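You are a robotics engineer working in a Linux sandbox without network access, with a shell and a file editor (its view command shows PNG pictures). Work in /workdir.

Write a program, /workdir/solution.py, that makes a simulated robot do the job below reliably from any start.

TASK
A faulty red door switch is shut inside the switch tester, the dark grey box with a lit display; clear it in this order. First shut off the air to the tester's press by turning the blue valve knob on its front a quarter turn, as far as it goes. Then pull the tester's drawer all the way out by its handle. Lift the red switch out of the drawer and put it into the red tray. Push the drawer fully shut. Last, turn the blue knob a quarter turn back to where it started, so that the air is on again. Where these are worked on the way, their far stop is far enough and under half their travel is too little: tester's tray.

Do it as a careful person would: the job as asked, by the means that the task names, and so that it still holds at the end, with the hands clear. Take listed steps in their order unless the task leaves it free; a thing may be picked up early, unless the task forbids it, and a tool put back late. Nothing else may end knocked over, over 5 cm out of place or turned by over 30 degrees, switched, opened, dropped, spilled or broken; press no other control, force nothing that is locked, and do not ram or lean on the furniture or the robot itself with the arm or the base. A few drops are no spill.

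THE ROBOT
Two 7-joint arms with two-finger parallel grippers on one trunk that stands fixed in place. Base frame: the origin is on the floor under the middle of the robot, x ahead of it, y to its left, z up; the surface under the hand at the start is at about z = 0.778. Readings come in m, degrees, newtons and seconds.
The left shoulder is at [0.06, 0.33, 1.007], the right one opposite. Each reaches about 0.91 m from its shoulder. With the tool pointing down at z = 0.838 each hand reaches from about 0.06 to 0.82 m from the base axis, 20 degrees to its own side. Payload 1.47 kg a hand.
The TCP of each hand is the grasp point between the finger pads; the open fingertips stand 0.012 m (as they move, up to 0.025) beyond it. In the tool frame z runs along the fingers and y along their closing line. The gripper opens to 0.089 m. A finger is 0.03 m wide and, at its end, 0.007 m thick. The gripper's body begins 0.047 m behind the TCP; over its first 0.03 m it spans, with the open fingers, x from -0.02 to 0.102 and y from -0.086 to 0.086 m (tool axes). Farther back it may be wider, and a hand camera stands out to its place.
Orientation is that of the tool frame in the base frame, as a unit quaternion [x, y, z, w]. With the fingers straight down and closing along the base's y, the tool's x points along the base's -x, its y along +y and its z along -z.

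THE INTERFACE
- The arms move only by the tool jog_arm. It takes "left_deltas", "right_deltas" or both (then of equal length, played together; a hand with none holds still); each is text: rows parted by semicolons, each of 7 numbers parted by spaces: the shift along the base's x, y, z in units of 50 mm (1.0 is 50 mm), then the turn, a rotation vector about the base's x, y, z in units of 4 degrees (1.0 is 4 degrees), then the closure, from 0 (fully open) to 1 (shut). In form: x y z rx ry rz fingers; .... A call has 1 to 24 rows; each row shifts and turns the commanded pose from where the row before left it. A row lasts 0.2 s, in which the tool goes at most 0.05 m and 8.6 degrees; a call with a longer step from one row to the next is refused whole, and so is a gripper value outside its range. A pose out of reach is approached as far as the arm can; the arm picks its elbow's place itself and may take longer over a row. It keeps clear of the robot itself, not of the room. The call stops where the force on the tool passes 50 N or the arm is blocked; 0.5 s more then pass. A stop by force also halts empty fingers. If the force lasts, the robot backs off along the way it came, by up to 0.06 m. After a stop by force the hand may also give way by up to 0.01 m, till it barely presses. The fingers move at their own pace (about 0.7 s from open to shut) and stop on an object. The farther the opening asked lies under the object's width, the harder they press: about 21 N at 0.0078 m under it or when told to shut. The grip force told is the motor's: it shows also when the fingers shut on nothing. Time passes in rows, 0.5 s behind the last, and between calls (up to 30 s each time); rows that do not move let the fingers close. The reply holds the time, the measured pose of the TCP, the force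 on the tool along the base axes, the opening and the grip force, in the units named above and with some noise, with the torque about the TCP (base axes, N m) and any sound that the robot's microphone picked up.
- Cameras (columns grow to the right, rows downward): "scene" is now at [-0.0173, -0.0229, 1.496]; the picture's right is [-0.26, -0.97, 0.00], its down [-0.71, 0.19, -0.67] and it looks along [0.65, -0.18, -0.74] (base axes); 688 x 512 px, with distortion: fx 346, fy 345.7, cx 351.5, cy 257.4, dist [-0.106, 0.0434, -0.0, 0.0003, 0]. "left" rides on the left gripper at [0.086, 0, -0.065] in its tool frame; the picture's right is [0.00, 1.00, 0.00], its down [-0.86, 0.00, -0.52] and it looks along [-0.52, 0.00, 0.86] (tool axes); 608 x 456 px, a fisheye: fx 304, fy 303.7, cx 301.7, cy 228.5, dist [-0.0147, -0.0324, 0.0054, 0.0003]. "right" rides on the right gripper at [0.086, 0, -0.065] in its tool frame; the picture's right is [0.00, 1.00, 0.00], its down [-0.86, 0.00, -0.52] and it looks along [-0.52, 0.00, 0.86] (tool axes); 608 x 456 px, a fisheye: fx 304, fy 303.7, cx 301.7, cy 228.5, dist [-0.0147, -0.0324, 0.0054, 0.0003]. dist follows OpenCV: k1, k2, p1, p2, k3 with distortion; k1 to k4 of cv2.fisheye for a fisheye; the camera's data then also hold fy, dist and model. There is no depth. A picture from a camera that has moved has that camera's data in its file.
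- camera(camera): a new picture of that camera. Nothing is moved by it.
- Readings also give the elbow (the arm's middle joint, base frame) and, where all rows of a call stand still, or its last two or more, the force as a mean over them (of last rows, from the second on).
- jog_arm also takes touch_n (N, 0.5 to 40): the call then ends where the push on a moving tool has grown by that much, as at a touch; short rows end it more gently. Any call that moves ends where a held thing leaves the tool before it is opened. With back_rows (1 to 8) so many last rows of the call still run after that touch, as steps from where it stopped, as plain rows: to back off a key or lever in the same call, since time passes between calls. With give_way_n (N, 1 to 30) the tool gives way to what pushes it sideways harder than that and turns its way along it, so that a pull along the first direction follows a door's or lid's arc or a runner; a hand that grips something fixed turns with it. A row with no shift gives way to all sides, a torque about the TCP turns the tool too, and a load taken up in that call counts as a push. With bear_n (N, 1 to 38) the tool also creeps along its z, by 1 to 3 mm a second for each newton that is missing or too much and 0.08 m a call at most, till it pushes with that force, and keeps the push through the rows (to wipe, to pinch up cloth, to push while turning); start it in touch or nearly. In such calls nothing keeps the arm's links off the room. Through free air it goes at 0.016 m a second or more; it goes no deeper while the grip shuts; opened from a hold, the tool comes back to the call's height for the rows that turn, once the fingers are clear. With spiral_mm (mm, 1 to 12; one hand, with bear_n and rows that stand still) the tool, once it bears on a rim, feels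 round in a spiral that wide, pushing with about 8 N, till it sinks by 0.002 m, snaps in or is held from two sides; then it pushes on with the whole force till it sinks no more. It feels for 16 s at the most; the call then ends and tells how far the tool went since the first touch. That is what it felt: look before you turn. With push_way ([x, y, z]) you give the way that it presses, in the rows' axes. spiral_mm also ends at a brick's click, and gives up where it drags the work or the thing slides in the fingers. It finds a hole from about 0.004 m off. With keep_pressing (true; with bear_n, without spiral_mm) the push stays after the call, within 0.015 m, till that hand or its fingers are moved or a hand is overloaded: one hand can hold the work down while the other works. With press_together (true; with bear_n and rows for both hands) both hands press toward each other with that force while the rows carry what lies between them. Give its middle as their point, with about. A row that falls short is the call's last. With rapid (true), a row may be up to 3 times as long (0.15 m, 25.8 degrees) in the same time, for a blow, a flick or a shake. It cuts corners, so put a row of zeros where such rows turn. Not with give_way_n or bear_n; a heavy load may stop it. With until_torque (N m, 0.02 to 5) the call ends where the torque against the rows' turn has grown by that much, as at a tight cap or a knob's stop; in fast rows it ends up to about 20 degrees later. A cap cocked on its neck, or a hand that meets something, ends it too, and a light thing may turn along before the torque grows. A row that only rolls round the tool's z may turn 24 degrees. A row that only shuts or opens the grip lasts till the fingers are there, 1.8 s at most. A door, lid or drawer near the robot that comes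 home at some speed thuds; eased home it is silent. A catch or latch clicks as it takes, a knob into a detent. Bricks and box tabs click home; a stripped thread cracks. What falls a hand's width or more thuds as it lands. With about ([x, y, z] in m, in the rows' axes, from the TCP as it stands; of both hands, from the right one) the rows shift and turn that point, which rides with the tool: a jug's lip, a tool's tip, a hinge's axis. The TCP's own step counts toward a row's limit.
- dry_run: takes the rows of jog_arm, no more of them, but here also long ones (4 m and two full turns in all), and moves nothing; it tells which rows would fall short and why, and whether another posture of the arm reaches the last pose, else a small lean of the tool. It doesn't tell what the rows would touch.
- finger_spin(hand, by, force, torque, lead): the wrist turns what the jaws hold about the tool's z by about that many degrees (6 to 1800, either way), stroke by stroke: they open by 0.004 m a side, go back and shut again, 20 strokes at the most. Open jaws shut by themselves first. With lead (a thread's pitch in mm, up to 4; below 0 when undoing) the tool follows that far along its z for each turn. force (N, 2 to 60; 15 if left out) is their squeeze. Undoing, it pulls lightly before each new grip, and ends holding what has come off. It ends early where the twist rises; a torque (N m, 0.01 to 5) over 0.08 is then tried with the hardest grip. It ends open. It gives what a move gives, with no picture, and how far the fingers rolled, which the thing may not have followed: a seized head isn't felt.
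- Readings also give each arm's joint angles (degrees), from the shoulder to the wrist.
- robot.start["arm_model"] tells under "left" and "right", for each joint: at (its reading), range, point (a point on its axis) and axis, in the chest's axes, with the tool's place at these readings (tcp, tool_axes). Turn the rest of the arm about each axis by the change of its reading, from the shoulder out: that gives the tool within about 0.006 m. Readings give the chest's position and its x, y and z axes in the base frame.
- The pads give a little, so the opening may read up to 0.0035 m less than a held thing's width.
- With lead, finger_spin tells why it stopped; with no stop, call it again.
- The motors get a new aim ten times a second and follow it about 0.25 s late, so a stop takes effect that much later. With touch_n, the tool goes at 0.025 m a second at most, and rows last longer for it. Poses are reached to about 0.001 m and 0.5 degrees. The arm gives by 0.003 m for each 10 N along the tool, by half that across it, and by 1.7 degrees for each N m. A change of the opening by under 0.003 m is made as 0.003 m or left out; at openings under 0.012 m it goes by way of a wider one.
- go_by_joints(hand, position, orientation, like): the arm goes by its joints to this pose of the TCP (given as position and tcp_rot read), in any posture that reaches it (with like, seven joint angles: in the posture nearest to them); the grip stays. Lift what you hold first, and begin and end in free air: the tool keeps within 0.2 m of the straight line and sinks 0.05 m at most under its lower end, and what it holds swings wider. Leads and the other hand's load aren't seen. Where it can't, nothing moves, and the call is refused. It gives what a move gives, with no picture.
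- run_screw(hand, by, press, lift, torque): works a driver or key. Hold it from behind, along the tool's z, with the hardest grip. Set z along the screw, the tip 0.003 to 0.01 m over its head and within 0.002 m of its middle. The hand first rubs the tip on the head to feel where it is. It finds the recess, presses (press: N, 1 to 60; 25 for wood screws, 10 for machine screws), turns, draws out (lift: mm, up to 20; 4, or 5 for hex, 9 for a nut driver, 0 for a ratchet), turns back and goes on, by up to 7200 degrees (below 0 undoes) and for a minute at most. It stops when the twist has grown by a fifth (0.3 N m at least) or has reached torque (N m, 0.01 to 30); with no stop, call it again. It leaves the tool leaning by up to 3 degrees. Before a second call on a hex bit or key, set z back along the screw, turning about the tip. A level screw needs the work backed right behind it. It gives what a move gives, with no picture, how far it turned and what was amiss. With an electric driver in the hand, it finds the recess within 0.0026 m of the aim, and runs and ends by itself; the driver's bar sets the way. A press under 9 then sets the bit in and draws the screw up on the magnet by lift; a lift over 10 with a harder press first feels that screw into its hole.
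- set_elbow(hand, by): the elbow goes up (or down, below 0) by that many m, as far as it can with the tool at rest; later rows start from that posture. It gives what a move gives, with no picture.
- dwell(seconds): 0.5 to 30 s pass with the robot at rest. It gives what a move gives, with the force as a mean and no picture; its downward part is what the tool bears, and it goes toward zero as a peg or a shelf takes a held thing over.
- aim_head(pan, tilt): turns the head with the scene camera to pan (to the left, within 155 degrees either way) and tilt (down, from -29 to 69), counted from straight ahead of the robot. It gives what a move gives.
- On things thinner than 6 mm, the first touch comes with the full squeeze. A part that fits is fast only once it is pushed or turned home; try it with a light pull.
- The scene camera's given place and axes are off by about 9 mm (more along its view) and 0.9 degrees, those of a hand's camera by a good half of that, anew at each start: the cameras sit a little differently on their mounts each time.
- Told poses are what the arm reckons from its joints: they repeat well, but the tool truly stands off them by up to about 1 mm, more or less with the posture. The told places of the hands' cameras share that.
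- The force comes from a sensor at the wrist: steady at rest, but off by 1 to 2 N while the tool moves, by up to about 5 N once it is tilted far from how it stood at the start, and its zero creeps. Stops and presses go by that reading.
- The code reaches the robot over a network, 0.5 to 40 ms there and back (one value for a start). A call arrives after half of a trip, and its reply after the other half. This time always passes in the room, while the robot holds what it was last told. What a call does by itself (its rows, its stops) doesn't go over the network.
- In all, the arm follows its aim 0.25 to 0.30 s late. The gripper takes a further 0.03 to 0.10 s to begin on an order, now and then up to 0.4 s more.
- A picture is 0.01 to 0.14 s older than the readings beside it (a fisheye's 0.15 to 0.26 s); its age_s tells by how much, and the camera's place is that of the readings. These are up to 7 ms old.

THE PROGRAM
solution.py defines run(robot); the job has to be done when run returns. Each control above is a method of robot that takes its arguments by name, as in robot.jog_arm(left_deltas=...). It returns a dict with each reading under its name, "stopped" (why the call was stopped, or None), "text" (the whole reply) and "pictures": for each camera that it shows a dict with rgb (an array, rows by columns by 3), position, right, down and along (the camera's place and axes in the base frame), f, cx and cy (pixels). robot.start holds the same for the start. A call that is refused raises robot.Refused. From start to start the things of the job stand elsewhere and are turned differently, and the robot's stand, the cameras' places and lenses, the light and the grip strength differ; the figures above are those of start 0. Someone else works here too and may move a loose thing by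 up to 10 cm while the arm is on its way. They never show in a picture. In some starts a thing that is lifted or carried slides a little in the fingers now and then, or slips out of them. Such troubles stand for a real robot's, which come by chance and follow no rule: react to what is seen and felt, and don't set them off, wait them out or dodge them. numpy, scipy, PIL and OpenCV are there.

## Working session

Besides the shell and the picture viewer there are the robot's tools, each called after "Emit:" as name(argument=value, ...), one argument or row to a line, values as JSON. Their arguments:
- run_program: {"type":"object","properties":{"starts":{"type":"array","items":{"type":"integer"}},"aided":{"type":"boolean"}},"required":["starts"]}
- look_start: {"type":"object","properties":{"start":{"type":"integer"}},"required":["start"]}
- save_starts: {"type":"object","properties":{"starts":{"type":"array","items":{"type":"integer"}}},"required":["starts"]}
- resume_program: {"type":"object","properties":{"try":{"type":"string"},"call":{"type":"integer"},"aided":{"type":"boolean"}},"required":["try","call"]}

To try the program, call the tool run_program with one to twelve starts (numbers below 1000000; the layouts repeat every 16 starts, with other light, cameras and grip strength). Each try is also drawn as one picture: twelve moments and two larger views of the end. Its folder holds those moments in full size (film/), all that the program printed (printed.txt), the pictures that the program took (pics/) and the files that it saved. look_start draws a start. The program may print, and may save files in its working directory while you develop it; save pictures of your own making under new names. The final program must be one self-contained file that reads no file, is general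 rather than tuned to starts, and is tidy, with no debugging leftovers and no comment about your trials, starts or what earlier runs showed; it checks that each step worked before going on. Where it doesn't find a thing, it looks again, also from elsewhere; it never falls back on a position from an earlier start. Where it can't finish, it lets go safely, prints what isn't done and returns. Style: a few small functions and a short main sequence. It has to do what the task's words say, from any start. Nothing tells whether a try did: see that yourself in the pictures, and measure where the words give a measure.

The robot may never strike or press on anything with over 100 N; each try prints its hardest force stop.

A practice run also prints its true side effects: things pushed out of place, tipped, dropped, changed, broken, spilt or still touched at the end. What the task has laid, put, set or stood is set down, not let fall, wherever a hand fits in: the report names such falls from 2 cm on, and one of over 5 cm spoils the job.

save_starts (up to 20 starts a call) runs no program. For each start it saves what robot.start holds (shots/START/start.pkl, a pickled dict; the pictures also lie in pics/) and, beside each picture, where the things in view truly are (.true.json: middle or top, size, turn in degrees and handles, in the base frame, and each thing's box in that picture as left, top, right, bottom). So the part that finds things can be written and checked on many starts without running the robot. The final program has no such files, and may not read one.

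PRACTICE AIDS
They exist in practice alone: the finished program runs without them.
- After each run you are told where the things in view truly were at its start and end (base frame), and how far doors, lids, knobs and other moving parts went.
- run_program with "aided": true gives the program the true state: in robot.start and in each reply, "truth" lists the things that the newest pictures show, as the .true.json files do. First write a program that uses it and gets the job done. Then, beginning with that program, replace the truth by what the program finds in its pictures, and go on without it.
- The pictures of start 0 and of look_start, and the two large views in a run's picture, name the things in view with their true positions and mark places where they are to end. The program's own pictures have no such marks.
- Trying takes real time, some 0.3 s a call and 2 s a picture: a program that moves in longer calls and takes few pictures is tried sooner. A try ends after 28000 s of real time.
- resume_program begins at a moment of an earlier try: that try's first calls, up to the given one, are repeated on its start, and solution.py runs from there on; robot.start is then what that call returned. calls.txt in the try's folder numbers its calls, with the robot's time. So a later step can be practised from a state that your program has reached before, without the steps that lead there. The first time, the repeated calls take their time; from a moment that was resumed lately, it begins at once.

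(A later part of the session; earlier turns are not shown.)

```bash
cd /workdir && cat -n main.py
```

```text
     1	"""Clear the faulty red switch out of the switch tester, with the air shut off meanwhile."""
     2	import cv2
     3	import numpy as np
     4	from scipy.optimize import least_squares
     5	from scipy.spatial.transform import Rotation
     6	
     7	# The tester's frame, in m: origin on its front in the middle of the row of controls,
     8	# x into the tester, y to the left, z up.
     9	BENCH = -0.190
    10	VALVE = np.array([-0.013, -0.105, 0.0])
    11	HANDLE = np.array([-0.041, 0.0, -0.110])
    12	DRAWER_TRAVEL = 0.190
    13	NEST_BACK, NEST_TOP, PLATE = -0.056, -0.105, -0.133
    14	# What a switch can lie on with the drawer out: height, x range, y range.
    15	SUPPORTS = [(NEST_TOP, (-0.094, NEST_BACK), (-0.046, 0.021)),
    16	            (PLATE, (-0.192, 0.03), (-0.047, 0.047)),
    17	            (BENCH, (-0.75, 0.0), (-0.55, 0.55))]
    18	# Patches on the front, in mm: right, down, width, height, colour. The MARKS are flat.
    19	PANEL_GREY = (75, 82, 95)
    20	MARKS = [(-50, -46, 120, 31, (5, 25, 10)), (75, -46, 74, 30, (25, 8, 5)),
    21	         (-105, 90, 67, 51, (185, 160, 30))]
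    22	MARKS += [(u, 30, 57, 11, (165, 170, 170)) for u in (-105, -35, 35, 105)]
    23	TRIM = [(-50, -46, 102, 20, (130, 190, 150)), (75, -46, 64, 15, (170, 140, 90)),
    24	        (0, 62, 130, 46, (15, 15, 15)), (-105, 4, 24, 22, (170, 40, 35)),
    25	        (-35, 2, 20, 20, (45, 150, 80)), (35, 2, 20, 20, (190, 160, 35)),
    26	        (105, 4, 24, 22, (35, 70, 170))]
    27	
    28	BENCH_HEIGHT = 0.778
    29	TRAY_SIZE, TRAY_HEIGHT = np.array([0.17, 0.12]), 0.045
    30	BLADE_WIDTH, HANDLE_WIDTH, SWITCH_WIDTH = (0.005, 0.012), (0.006, 0.014), (0.015, 0.06)
    31	FULL_OPENING, FINGERTIP, HALF_FINGER = 0.089, 0.023, 0.015
    32	CAMERA_BELOW, CAMERA_RIGHT, CAMERA_ABOVE = 0, -90, 180
    33	# Rough joint angles that select the way in which the wrist is bent.
    34	WRIST_UP, WRIST_DOWN = [0, 0, 0, 140, 0, -40, 0], [20, 0, 20, 100, 0, 80, -140]
    35	UP = np.array([0.0, 0.0, 1.0])
    36	
    37	
    38	class Failed(Exception):
    39	    """A step could not be done."""
    40	
    41	
    42	def turn(x=0.0, y=0.0, z=0.0):
    43	    return Rotation.from_rotvec([x, y, z], degrees=True).as_matrix()
    44	
    45	
    46	def aim(heading, pitch, roll):
    47	    """Tool axes with the fingers pointing along `heading`, `pitch` degrees below level."""
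    48	    return turn(z=heading) @ turn(y=pitch + 90) @ turn(z=roll)
    49	
    50	
    51	def wrap(angle, period):
    52	    return (angle + period / 2) % period - period / 2
    53	
    54	
    55	class Frame:
    56	    """An upright frame: an origin and a heading in degrees."""
    57	
    58	    def __init__(self, origin, heading):
    59	        self.origin, self.heading = np.array(origin, float), heading
    60	        self.axes = turn(z=heading)
    61	
    62	    def at(self, x, y, z):
    63	        return self.origin + np.stack(np.broadcast_arrays(x, y, z), -1) @ self.axes.T
    64	
    65	    def front(self, right_mm, down_mm):
    66	        return self.at(0.0, -right_mm / 1000, -down_mm / 1000)
    67	
    68	    def local(self, point):
    69	        return (point - self.origin) @ self.axes
    70	
    71	
    72	class Hand:
    73	    """One arm with its gripper and its camera."""
    74	
    75	    def __init__(self, robot, side, readings):
    76	        self.robot, self.side, self.readings = robot, side, readings
    77	        self.opening, self.mount = FULL_OPENING, np.zeros(6)
    78	
    79	    def read(self, name):
    80	        return np.array(self.readings[f"{self.side}_{name}"])
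    81	
    82	    @property
    83	    def pos(self):
    84	        return self.read("position")
    85	
    86	    @property
    87	    def rot(self):
    88	        return Rotation.from_quat(self.read("tcp_rot")).as_matrix()
    89	
    90	    def rows(self, path, step=0.03, degrees=7.0):
    91	        """Rows that lead in straight lines through the poses of `path`."""
    92	        rows, closure = [], 1 - self.opening / FULL_OPENING
    93	        for (pos0, rot0), (pos1, rot1) in zip([(self.pos, self.rot)] + path, path):
    94	            shift = pos1 - pos0
    95	            spin = Rotation.from_matrix(rot1 @ rot0.T).as_rotvec(degrees=True)
    96	            n = 1 + int(max(np.linalg.norm(shift) / step, np.linalg.norm(spin) / degrees))
    97	            rows += [" ".join(f"{v:.4f}" for v in (*shift / n / 0.05, *spin / n / 4, closure))] * n
    98	        return rows
    99	
   100	    def jog(self, pos=None, rot=None, step=0.03, degrees=7.0, **limits):
   101	        """Move in a straight line; tell whether something stopped the move."""
   102	        goal = (self.pos if pos is None else pos, self.rot if rot is None else rot)
   103	        rows = self.rows([goal], step, degrees)
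   104	        for i in range(0, len(rows), 24):
   105	            deltas = {f"{self.side}_deltas": ";".join(rows[i:i + 24])}
   106	            self.readings = self.robot.jog_arm(**deltas, **limits)
   107	            if self.readings["stopped"]:
   108	                return True
   109	        return False
   110	
   111	    def move(self, pos, rot=None, **options):
   112	        """Move through free air; the hand has to arrive."""
   113	        self.jog(pos, rot, **options)
   114	        if np.linalg.norm(self.pos - pos) > 0.008:
   115	            raise Failed(f"the hand did not get to {np.round(pos, 3)}")
   116	
   117	    def swing(self, pos, rot, posture):
   118	        self.readings = self.robot.go_by_joints(
   119	            hand=self.side, position=pos.tolist(),
   120	            orientation=Rotation.from_matrix(rot).as_quat().tolist(), like=posture)
   121	
   122	    def reaches(self, *path):
   123	        rows = self.rows(list(path), step=0.1, degrees=30)
   124	        return "fall short" not in self.robot.dry_run(**{f"{self.side}_deltas": ";".join(rows)})["text"]
   125	
   126	    def grip(self, opening):
   127	        self.opening = opening
   128	        self.jog()
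   129	
   130	    def holds(self, least, most):
   131	        return self.opening == 0 and least < self.read("grip_width") < most
   132	
   133	    def grip_fixed(self):
   134	        """Shut the fingers on something fixed and move to where they no longer strain it."""
   135	        before = self.read("contact_force")
   136	        self.grip(0)
   137	        self.jog()
   138	        strain = (self.read("contact_force") - before) @ self.rot[:, 1]
   139	        if abs(strain) > 3:
   140	            self.jog(self.pos + 0.00015 * strain * self.rot[:, 1])
   141	
   142	    def picture(self):
   143	        self.readings = self.robot.dwell(seconds=0.6)
   144	        return self.robot.camera(camera=self.side)["pictures"][self.side]
   145	
   146	    def look(self):
   147	        return remount(self.picture(), self.mount)
   148	
   149	
   150	# ---------------------------------------------------------------- seeing
   151	
   152	def camera_axes(pic):
   153	    return np.array([pic["right"], pic["down"], pic["along"]])
   154	
   155	
   156	def remount(pic, mount):
   157	    """The picture with its camera shifted (m) and turned (degrees) in its own axes."""
   158	    axes = camera_axes(pic)
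   159	    right, down, along = turn(*mount[3:]).T @ axes
   160	    return dict(pic, position=pic["position"] + mount[:3] @ axes, right=right, down=down, along=along)
   161	
   162	
   163	def project(pic, points):
   164	    x, y, z = np.moveaxis((points - pic["position"]) @ camera_axes(pic).T, -1, 0)
   165	    k = pic["dist"]
   166	    if pic["model"] == "fisheye":
   167	        r = np.hypot(x, y) + 1e-9
   168	        a = np.minimum(np.arctan2(r, z), 1.5)
   169	        scale = a * np.polyval([k[3], k[2], k[1], k[0], 1], a * a) / r
   170	        u, v = x * scale, y * scale
   171	    else:
   172	        x, y = x / np.maximum(z, 0.02), y / np.maximum(z, 0.02)
   173	        r2 = x * x + y * y
   174	        scale = np.polyval([k[4], k[1], k[0], 1], r2)
   175	        u = x * scale + 2 * k[2] * x * y + k[3] * (r2 + 2 * x * x)
   176	        v = y * scale + 2 * k[3] * x * y + k[2] * (r2 + 2 * y * y)
   177	    return np.stack([u * pic["f"] + pic["cx"], v * pic["fy"] + pic["cy"]], -1)
   178	
   179	
   180	def sample(pic, points):
   181	    """The colours that the picture shows at a grid of points in the room."""
   182	    pixels = np.clip(project(pic, points), -9, 9999).astype(np.float32)
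   183	    return cv2.remap(pic["rgb"], pixels[..., 0], pixels[..., 1], cv2.INTER_LINEAR).astype(np.float32)
   184	
   185	
   186	def is_red(rgb):
   187	    r, g, b = np.moveaxis(rgb, -1, 0)
   188	    return (r > 45) & (r > 1.7 * np.maximum(g, b)) & (g - b < 0.22 * r)
   189	
   190	
   191	def is_blue(rgb):
   192	    r, g, b = np.moveaxis(rgb, -1, 0)
   193	    return (b > 35) & (b > 1.7 * r) & (b > 1.4 * g)
   194	
   195	
   196	def search_front(pic, xs, y, span_mm, headings):
   197	    """Slide a sketch of the tester's front over upright planes; give the best place or None."""
   198	    u, v = np.meshgrid(np.arange(-140, 141, 4), np.arange(-85, 146, 4))
   199	    sketch = np.full(u.shape + (3,), PANEL_GREY, np.float32)
   200	    for right, down, width, height, colour in MARKS + TRIM:
   201	        sketch[(abs(u - right) <= width / 2) & (abs(v - down) <= height / 2)] = colour
   202	    sketch = cv2.GaussianBlur(sketch, (0, 0), 1)
   203	    u, v = np.meshgrid(np.arange(-140 - span_mm, 141 + span_mm, 4), np.arange(-125, 186, 4))
   204	    best, found = 0.65, None
   205	    for plane in (Frame([x, y, BENCH_HEIGHT - BENCH], h) for x in xs for h in headings):
   206	        view = cv2.GaussianBlur(sample(pic, plane.front(u, v)), (0, 0), 0.8)
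   207	        _, score, _, (i, j) = cv2.minMaxLoc(cv2.matchTemplate(view, sketch, cv2.TM_CCOEFF_NORMED))
   208	        if score > best:
   209	            best, found = score, Frame(plane.front(4 * i - span_mm, 4 * j - 40), plane.heading)
   210	    return found
   211	
   212	
   213	def find_mark(pic, tester, mark, reach):
   214	    """The pixel of a mark's middle, sought within `reach` mm of where it is expected, or None."""
   215	    right, down, width, height, colour = mark
   216	    u, v = np.meshgrid(*(np.arange(-(s // 2) - 5 - reach, s // 2 + 6 + reach) for s in (width, height)))
   217	    inside = np.minimum(width / 2 - abs(u), height / 2 - abs(v))[reach:-reach, reach:-reach]
   218	    blend = np.clip(inside / 1.5 + 0.5, 0, 1)[..., None]
   219	    sketch = (blend * colour + (1 - blend) * PANEL_GREY).astype(np.float32)
   220	    border = (inside < (4 if height > 20 else height)).astype(np.float32)
   221	    scores = cv2.matchTemplate(sample(pic, tester.front(right + u, down + v)), sketch,
   222	                               cv2.TM_CCOEFF_NORMED, mask=border)
   223	    scores = np.nan_to_num(scores, posinf=0, neginf=0)
   224	    _, score, _, (i, j) = cv2.minMaxLoc(scores)
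   225	    if score < 0.7 or min(i, j) == 0 or max(i, j) == 2 * reach:
   226	        return None
   227	    du, dv = ((a - c) / (2 * (a - 2 * b + c) - 1e-9) for a, b, c in (scores[j, i - 1:i + 2], scores[j - 1:j + 2, i]))
   228	    return project(pic, tester.front(right + i + du - reach, down + j + dv - reach))
   229	
   230	
   231	def fit_tester(pics, tester, mount):
   232	    """Fit the tester's place and the hand camera's mounting error to the marks in `pics`."""
   233	    def misfit(x):
   234	        frame, views = Frame(x[:3], x[3]), [remount(pic, x[4:]) for pic in pics]
   235	        pixels = [2 * (project(views[i], frame.front(*mark[:2])) - pixel) for i, mark, pixel in seen]
   236	        return np.concatenate(pixels + [x[4:] / [0.005, 0.005, 0.008, 0.5, 0.5, 0.5]])
   237	
   238	    for reach in (14, 6, 4):
   239	        seen = [(i, mark, find_mark(remount(pic, mount), tester, mark, reach))
   240	                for i, pic in enumerate(pics) for mark in MARKS]
   241	        seen = [item for item in seen if item[2] is not None]
   242	        if len(seen) < 3 * len(pics):
   243	            raise Failed("too few of the labels on the tester's front are seen")
   244	        x = least_squares(misfit, np.r_[tester.origin, tester.heading, mount], loss="soft_l1", x_scale="jac").x
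   245	        tester, mount = Frame(x[:3], x[3]), x[4:]
   246	    return tester, mount
   247	
   248	
   249	def red_patches(pic, frame, z, xs, ys, cell):
   250	    """The red patches on a level plane of `frame`, each as its points (x, y) in that frame."""
   251	    x, y = np.meshgrid(np.arange(*xs, cell), np.arange(*ys, cell))
   252	    red = is_red(sample(pic, frame.at(x, y, z))).astype(np.uint8)
   253	    count, labels = cv2.connectedComponents(cv2.morphologyEx(red, cv2.MORPH_CLOSE, np.ones((3, 3))))
   254	    return [np.c_[x[labels == n], y[labels == n]].astype(np.float32) for n in range(1, count)]
   255	
   256	
   257	def find_tray(pic, tester):
   258	    """The frame of the red tray's rim, x along its length, and whether all of it shows; or None."""
   259	    patches = red_patches(pic, tester, BENCH + TRAY_HEIGHT, (-0.85, 0.0), (-0.7, 0.7), 0.002)
   260	    points = max(patches, key=len, default=[])
   261	    if len(points) * 0.002 ** 2 < 0.2 * TRAY_SIZE.prod():
   262	        return None, False
   263	    middle, size, angle = cv2.minAreaRect(points)
   264	    excess = np.sort(size)[::-1] - TRAY_SIZE
   265	    tray = Frame(tester.at(*middle, BENCH + TRAY_HEIGHT), tester.heading + angle + 90 * (size[0] < size[1]))
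   266	    return tray, excess.min() > -0.012 and excess.max() < 0.035
   267	
   268	
   269	def cover_beside(pics, body):
   270	    """The frame of the black cover on the red switch body, x toward the body, and its contrast."""
   271	    x, y = np.meshgrid(np.linspace(-0.004, 0.005, 5), np.r_[-0.033, -0.029, np.linspace(-0.021, 0.021, 15), 0.029, 0.033])
   272	    options = []
   273	    for heading in range(-180, 180, 4):
   274	        for side in (-1, 1):
   275	            cover = Frame(Frame(body, heading).at(-0.018, side * 0.010, 0.003), heading)
   276	            light = np.mean([np.log(sample(pic, cover.at(x, y, 0.0)).max(-1) + 20) for pic in pics], (0, 2))
   277	            options.append((min(light[:2].mean(), light[-2:].mean()) - light[2:-2].mean(), cover))
   278	    return max(options, key=lambda option: option[0])
   279	
   280	
   281	def find_switch(pics, tester):
   282	    """The frame of the red switch's cover, at the height of what it lies on; or None.
   283	
   284	    That height is the one at which two pictures agree on the place of the red body.
   285	    """
   286	    pairs = []
   287	    for z, xs, ys in SUPPORTS:
   288	        wide = [(low - 0.03, high + 0.03) for low, high in (xs, ys)]
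   289	        first, second = ([points.mean(0) for points in red_patches(pic, tester, z + 0.017, *wide, 0.001)
   290	                          if 120 < len(points) < 1400] for pic in pics)
   291	        pairs += [(np.linalg.norm(a - b), tester.at(*(a + b) / 2, z + 0.017)) for a in first for b in second
   292	                  if xs[0] < a[0] < xs[1] and ys[0] < a[1] < ys[1]]
   293	    for apart, body in sorted(pairs, key=lambda pair: pair[0]):
   294	        contrast, cover = cover_beside(pics, body)
   295	        if apart < 0.012 and contrast > 0.3:
   296	            return Frame(cover.at(0.0, 0.0, -0.020), cover.heading)
   297	    return None
   298	
   299	
   300	def tray_is_at(pic, tray):
   301	    """Whether nothing but red, and the dark of the fingers and the cover, shows inside the rim."""
   302	    rgb = sample(pic, tray.at(*np.meshgrid(np.arange(-0.074, 0.075, 0.002), np.arange(-0.048, 0.049, 0.002)), 0.0))
   303	    red = is_red(rgb)
   304	    return red.mean() > 0.4 and (~red & (rgb.max(-1) > 90)).mean() < 0.04
   305	
   306	
   307	def tray_holds_switch(pic, tray):
   308	    """Whether the switch's black cover shows on the tray's floor."""
   309	    x, y = np.meshgrid(np.arange(-0.074, 0.075, 0.001), np.arange(-0.050, 0.051, 0.001))
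   310	    red = sample(pic, tray.at(x, y, 0.022 - TRAY_HEIGHT))[..., 0]
   311	    return 300 < (red < 0.3 * np.median(red)).sum() < 2500
   312	
   313	
   314	def valve_shows(pic, tester, air_on):
   315	    """Whether the knob's blade is seen level (air on) or upright (air off)."""
   316	    def blue_ends(y, z):
   317	        depth, along = np.meshgrid([-0.023, -0.021, -0.019], [-0.015, -0.013, 0.013, 0.015])
   318	        blue = is_blue(sample(pic, tester.at(depth, VALVE[1] + y * along, z * along)))
   319	        return min(blue[:2].mean(), blue[2:].mean())
   320	
   321	    return (blue_ends(1, 0) - blue_ends(0, 1)) * (1 if air_on else -1) > 0.25
   322	
   323	
   324	# ---------------------------------------------------------------- doing
   325	
   326	def survey(robot):
   327	    """Draw both hands out of the way; find the tester and the red tray with the head camera."""
   328	    readings = robot.start
   329	    for side, y in (("left", 0.45), ("right", -0.45)):
   330	        hand = Hand(robot, side, readings)
   331	        hand.jog(np.array([0.25, y, 1.2]))
   332	        readings = hand.readings
   333	    tester = tray = None
   334	    for pan, tilt in ((0, 45), (20, 50), (-20, 50), (0, 32), (40, 45), (-40, 45)):
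   335	        readings = robot.aim_head(pan=pan, tilt=tilt)
   336	        robot.dwell(seconds=0.5)
   337	        pic = robot.camera(camera="scene")["pictures"]["scene"]
   338	        tester = tester or search_front(pic, np.arange(0.55, 1.15, 0.015), 0.0, 700, (0, -15, 15))
   339	        tray = tester and find_tray(pic, tester)[0]
   340	        if tray:
   341	            return Hand(robot, "left" if tester.origin[1] > 0 else "right", readings), tester, tray
   342	    raise Failed("the red tray was not found" if tester else "the tester was not found")
   343	
   344	
   345	def face_tester(hand, tester):
   346	    hand.swing(tester.at(-0.21, 0.0, 0.06), aim(tester.heading, 15, CAMERA_ABOVE), WRIST_UP)
   347	
   348	
   349	def measure_tester(hand, tester):
   350	    """Refine the tester's place, and the hand camera's mounting, from three close views."""
   351	    face_tester(hand, tester)
   352	    for y in (0.0, 0.05, -0.05):
   353	        hand.move(tester.at(-0.21, y, 0.06))
   354	        pics = [hand.picture()]
   355	        found = search_front(pics[0], tester.origin[0] + np.arange(-0.08, 0.08, 0.01), tester.origin[1], 100,
   356	                             tester.heading + np.array([0, -7, 7]))
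   357	        if found:
   358	            break
   359	    else:
   360	        raise Failed("the hand camera does not see the tester")
   361	    tester, hand.mount = fit_tester(pics, found, hand.mount)
   362	    for place, pitch, roll in (((-0.16, 0.0, 0.03), 35, CAMERA_ABOVE), ((-0.14, -0.03, 0.0), 10, CAMERA_RIGHT),
   363	                               ((-0.11, VALVE[1], 0.0), 0, CAMERA_RIGHT)):
   364	        hand.move(tester.at(*place), aim(tester.heading, pitch, roll))
   365	        pics.append(hand.picture())
   366	        tester, hand.mount = fit_tester(pics, tester, hand.mount)
   367	    return tester
   368	
   369	
   370	def turn_valve(hand, tester, air_on):
   371	    """Take the knob's blade end on and roll it against its stop."""
   372	    ahead, sense = tester.axes[:, 0], 1 if air_on else -1
   373	    start = aim(tester.heading, 0, CAMERA_ABOVE if air_on else CAMERA_RIGHT)
   374	    grasp = tester.at(*VALVE) - (FINGERTIP + 0.002) * ahead
   375	    for _ in range(3):
   376	        hand.opening = 0.034
   377	        hand.move(grasp - 0.07 * ahead, start)
   378	        hand.move(grasp - 0.025 * ahead, start, step=0.015)
   379	        hand.jog(grasp, start, step=0.005, touch_n=6)
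   380	        hand.grip_fixed()
   381	        rolled = 0.0
   382	        if hand.holds(*BLADE_WIDTH):
   383	            for torque in (0.35, 0.6):
   384	                hand.jog(rot=start @ turn(z=sense * 97), degrees=4.2, until_torque=torque)
   385	                rolled = sense * Rotation.from_matrix(start.T @ hand.rot).as_rotvec(degrees=True)[2]
   386	                if rolled > 87:
   387	                    break
   388	        hand.grip(0.034)
   389	        hand.move(grasp - 0.075 * ahead, step=0.015)
   390	        if rolled > 87 and valve_shows(hand.look(), tester, air_on):
   391	            return
   392	    raise Failed("the knob did not turn to its stop")
   393	
   394	
   395	def slide_drawer(hand, tester, out):
   396	    """Take the handle and ease the drawer against its outer or its inner stop."""
   397	    rot, ahead = aim(tester.heading, 33, CAMERA_RIGHT), tester.axes[:, 0]
   398	    shut = tester.at(*HANDLE) - 0.007 * rot[:, 2]
   399	    drawn, goal, way = (0.0, DRAWER_TRAVEL, -ahead) if out else (DRAWER_TRAVEL, 0.0, ahead)
   400	    for _ in range(5):
   401	        hand.opening = 0.036
   402	        hand.move(shut - drawn * ahead - 0.045 * rot[:, 2], rot)
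   403	        hand.jog(shut - drawn * ahead, rot, step=0.005, touch_n=6)
   404	        hand.grip_fixed()
   405	        stopped = hand.holds(*HANDLE_WIDTH) and hand.jog(
   406	            hand.pos + (abs(goal - drawn) + 0.02) * way, step=0.01, touch_n=12)
   407	        drawn = (shut - hand.pos) @ ahead
   408	        done = stopped and hand.holds(*HANDLE_WIDTH) and abs(goal - drawn) < 0.004
   409	        hand.grip(0.036)
   410	        hand.move(hand.pos - 0.04 * rot[:, 2], step=0.015)
   411	        if done:
   412	            hand.move(hand.pos + 0.11 * UP)
   413	            return
   414	        drawn = max(drawn - 0.012, 0.0)
   415	    raise Failed("the drawer did not get to its stop")
   416	
   417	
   418	def locate_switch(hand, tester):
   419	    """Look for the switch in pairs of views, first in the drawer, then farther out on the bench."""
   420	    for x, z, pitch in ((-0.10, 0.03, 65), (-0.25, 0.06, 85), (-0.42, 0.08, 88)):
   421	        pics, rot = [], aim(tester.heading, pitch, CAMERA_BELOW)
   422	        for y in (0.04, -0.04):
   423	            hand.move(tester.at(x, y, z), rot)
   424	            pics.append(hand.look())
   425	        cover = find_switch(pics, tester)
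   426	        if cover:
   427	            return cover
   428	    raise Failed("the red switch was not found")
   429	
   430	
   431	def grasps(tester, cover):
   432	    """Poses that take the cover by its ends, the best first."""
   433	    x, y, z = tester.local(cover.origin)
   434	    behind_nest = x > NEST_BACK and abs(z - PLATE) < 0.01
   435	    square = tester.heading + wrap(cover.heading - tester.heading, 180)
   436	    for pitch in (66, 61, 56, 52) if behind_nest else (85, 75, 65):
   437	        sin, cos = np.sin(np.radians(pitch)), np.cos(np.radians(pitch))
   438	        for heading in [tester.heading] if behind_nest else [square, square - 180 * np.sign(square)]:
   439	            rot = aim(heading, pitch, CAMERA_BELOW)
   440	            middle = cover.at(0.004, 0.0, 0.011)
   441	            if behind_nest:
   442	                clear_of_nest = NEST_BACK + (HALF_FINGER + 0.004 + (NEST_TOP - z - 0.011) * cos) / sin
   443	                middle = tester.at(max(x + 0.004, clear_of_nest), y, z + 0.011)
   444	            yield middle + ((0.008 - HALF_FINGER * cos) / sin - FINGERTIP) * rot[:, 2], rot
   445	
   446	
   447	def pick_switch(hand, tester, cover):
   448	    """Take the switch and lift it over the drawer's front; tell whether it is in the fingers."""
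   449	    for pos, rot in grasps(tester, cover):
   450	        above = pos + (tester.origin[2] - 0.01 - pos[2]) / rot[2, 2] * rot[:, 2]
   451	        if hand.reaches((above, rot), (pos, rot), (pos + 0.04 * UP, rot)):
   452	            break
   453	    else:
   454	        raise Failed("the red switch is out of reach")
   455	    hand.opening = 0.070
   456	    hand.move(above, rot)
   457	    hand.move(pos - 0.05 * rot[:, 2], rot, step=0.02)
   458	    hand.jog(pos, rot, step=0.005, touch_n=5)
   459	    hand.grip(0)
   460	    if not hand.holds(0.03, 0.06):
   461	        hand.grip(0.070)
   462	    hand.jog(hand.pos + 0.04 * UP - 0.004 * rot[:, 2], step=0.008)
   463	    hand.jog(above, step=0.015)
   464	    return hand.holds(*SWITCH_WIDTH)
   465	
   466	
   467	def tray_grip(hand, tester, tray):
   468	    """Tool axes, within reach, with the fingers' closing line well along the tray's length."""
   469	    along = wrap(tray.heading + 90 - tester.heading, 180)
   470	    for slack in (20, 40, 60, 90):
   471	        for offset in (along, along - 180 * np.sign(along)):
   472	            rot = aim(tester.heading + np.sign(offset) * max(abs(offset) - slack, 0), 82, CAMERA_BELOW)
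   473	            if abs(offset) - slack < 75 and hand.reaches((tray.origin + 0.14 * UP, rot), (tray.origin - 0.02 * UP, rot)):
   474	                return rot
   475	    raise Failed("the red tray is out of reach")
   476	
   477	
   478	def view_tray(hand, tester, tray):
   479	    """Go over the tray until all of it is seen; give its frame and the hand's last picture."""
   480	    for dx, dy, dz in ((0, 0, 0), (0, 0, 0), (0, 0, 0.05), (-0.06, 0, 0.1), (0, 0.1, 0.1), (0, -0.1, 0.1)):
   481	        rot = tray_grip(hand, tester, tray)
   482	        hand.jog(tray.origin + [dx, dy, 0.14 + dz] + 0.03 * rot[:, 0], rot, step=0.025)
   483	        pic = hand.look()
   484	        seen, whole = find_tray(pic, tester)
   485	        tray = seen or tray
   486	        if whole:
   487	            return tray, pic
   488	    raise Failed("the red tray was lost from sight")
   489	
   490	
   491	def set_down(hand, floor):
   492	    """Lower the switch until it touches, let go and lift the hand."""
   493	    hand.jog(np.r_[hand.pos[:2], floor + FINGERTIP - 0.003], step=0.004, touch_n=3)
   494	    hand.grip(hand.read("grip_width") + 0.016)
   495	    hand.jog(hand.pos + 0.07 * UP, step=0.015)
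   496	
   497	
   498	def place_switch(hand, tester, tray):
   499	    """Carry the switch to the tray and set it down there; give the tray's newest place."""
   500	    for _ in range(4):
   501	        tray, _ = view_tray(hand, tester, tray)
   502	        if not hand.holds(*SWITCH_WIDTH):
   503	            break
   504	        hand.jog(tray.origin + 0.06 * UP, tray_grip(hand, tester, tray), step=0.02)
   505	        if not hand.holds(*SWITCH_WIDTH):
   506	            break
   507	        if tray_is_at(hand.look(), tray):
   508	            set_down(hand, tray.origin[2] - TRAY_HEIGHT)
   509	            break
   510	    return tray
   511	
   512	
   513	def move_switch(hand, tester, tray):
   514	    """Bring the switch into the red tray, fetching it again if it is missed or slips."""
   515	    hand.opening = FULL_OPENING
   516	    hand.swing(tester.at(-0.17, 0.0, 0.04), aim(tester.heading, 65, CAMERA_BELOW), WRIST_DOWN)
   517	    for _ in range(5):
   518	        hand.opening = FULL_OPENING
   519	        if pick_switch(hand, tester, locate_switch(hand, tester)):
   520	            tray = place_switch(hand, tester, tray)
   521	            if hand.holds(*SWITCH_WIDTH):
   522	                raise Failed("the red tray does not stay in place")
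   523	            hand.opening = FULL_OPENING
   524	            tray, pic = view_tray(hand, tester, tray)
   525	            if tray_holds_switch(pic, tray):
   526	                return
   527	    raise Failed("the red switch could not be brought into the tray")
   528	
   529	
   530	def let_go(hand, tester):
   531	    """Set down or release whatever is in the fingers and draw back."""
   532	    if hand.holds(*SWITCH_WIDTH):
   533	        set_down(hand, tester.origin[2] + BENCH)
   534	    else:
   535	        hand.grip(max(hand.opening, 0.036))
   536	        hand.jog(hand.pos - 0.06 * hand.rot[:, 2], step=0.015)
   537	
   538	
   539	def run(robot):
   540	    to_do = ["shut off the air", "pull the drawer out", "put the red switch into the red tray",
   541	             "push the drawer shut", "turn the air on"]
   542	    hand = tester = None
   543	    try:
   544	        hand, tester, tray = survey(robot)
   545	        tester = measure_tester(hand, tester)
   546	        turn_valve(hand, tester, air_on=False)
   547	        to_do.pop(0)
   548	        slide_drawer(hand, tester, out=True)
   549	        to_do.pop(0)
   550	        move_switch(hand, tester, tray)
   551	        to_do.pop(0)
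   552	        face_tester(hand, tester)
   553	        slide_drawer(hand, tester, out=False)
   554	        to_do.pop(0)
   555	        turn_valve(hand, tester, air_on=True)
   556	        to_do.pop(0)
   557	        hand.jog(tester.at(-0.21, -0.05, 0.06))
   558	    except (Failed, robot.Refused) as trouble:
   559	        print(f"Stopped: {trouble}. Not done: {', '.join(to_do)}.")
   560	        if hand:
   561	            let_go(hand, tester)
```

```bash
cd /workdir && cat dbg.py && cat lg.sh && ls runs && ls
```

```text
def _log(*a):
    with open('log.txt','a') as f: print(*a,file=f)
def _fmt(r):
    if isinstance(r,Frame): return 'F(%s %.1f)'%(np.round(r.origin,4).tolist(),r.heading)
    if isinstance(r,tuple): return '('+', '.join(map(_fmt,r))+')'
    if isinstance(r,(dict,Hand)): return '.'
    if isinstance(r,np.ndarray): return str(np.round(r,3).tolist()) if r.size<7 else 'R'
    return str(r)
def _wrap(n):
    f=globals()[n]
    def g(*a,**k):
        r=f(*a,**k);_log('>>',n,_fmt(r));return r
    globals()[n]=g
for _n in 'survey fit_tester measure_tester turn_valve valve_shows slide_drawer find_switch cover_beside find_tray tray_is_at tray_holds_switch pick_switch place_switch'.split():
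    if _n in globals(): _wrap(_n)
_jog=Hand.jog
def _j(s,pos=None,rot=None,**k):
    r=_jog(s,pos,rot,**k);l=s.readings
    _log('t',l['clock'],s.pos.tolist(),None if pos is None else np.round((s.pos-pos)*1e3,1).tolist(),'F',s.read('contact_force').tolist(),'T',s.read('ft_torque').tolist(),'w',s.read('grip_width'),'q',np.round(s.read('joint angles')).astype(int).tolist(),(l['stopped'] or '')[:130],l.get('heard',''))
    return r
Hand.jog=_j
sed 's/ T \[[^]]*\]//; s/stopped in row/STOP/; s/the force on the tool changed.*/touch/; s/the torque grew.*/torque/; s/, /,/g' $1/log.txt | cut -c1-${2:-170}
002_start0
003_start0
003_start4
004_start0
005_start13
005_start2
005_start4
005_start5
005_start7
005_start9
006_start4
007_start0
007_start12
007_start4
008_start16
008_start17
008_start18
008_start19
008_start21
008_start22
dbg.py
kin.py
lg.sh
lib.py
main.py
mont.py
pan.py
pics
runs
shots
solution.py
start0
t1.py
t2.py
t3.py
t4.py
t5.py
t6.py
tr.py
vis.py
```

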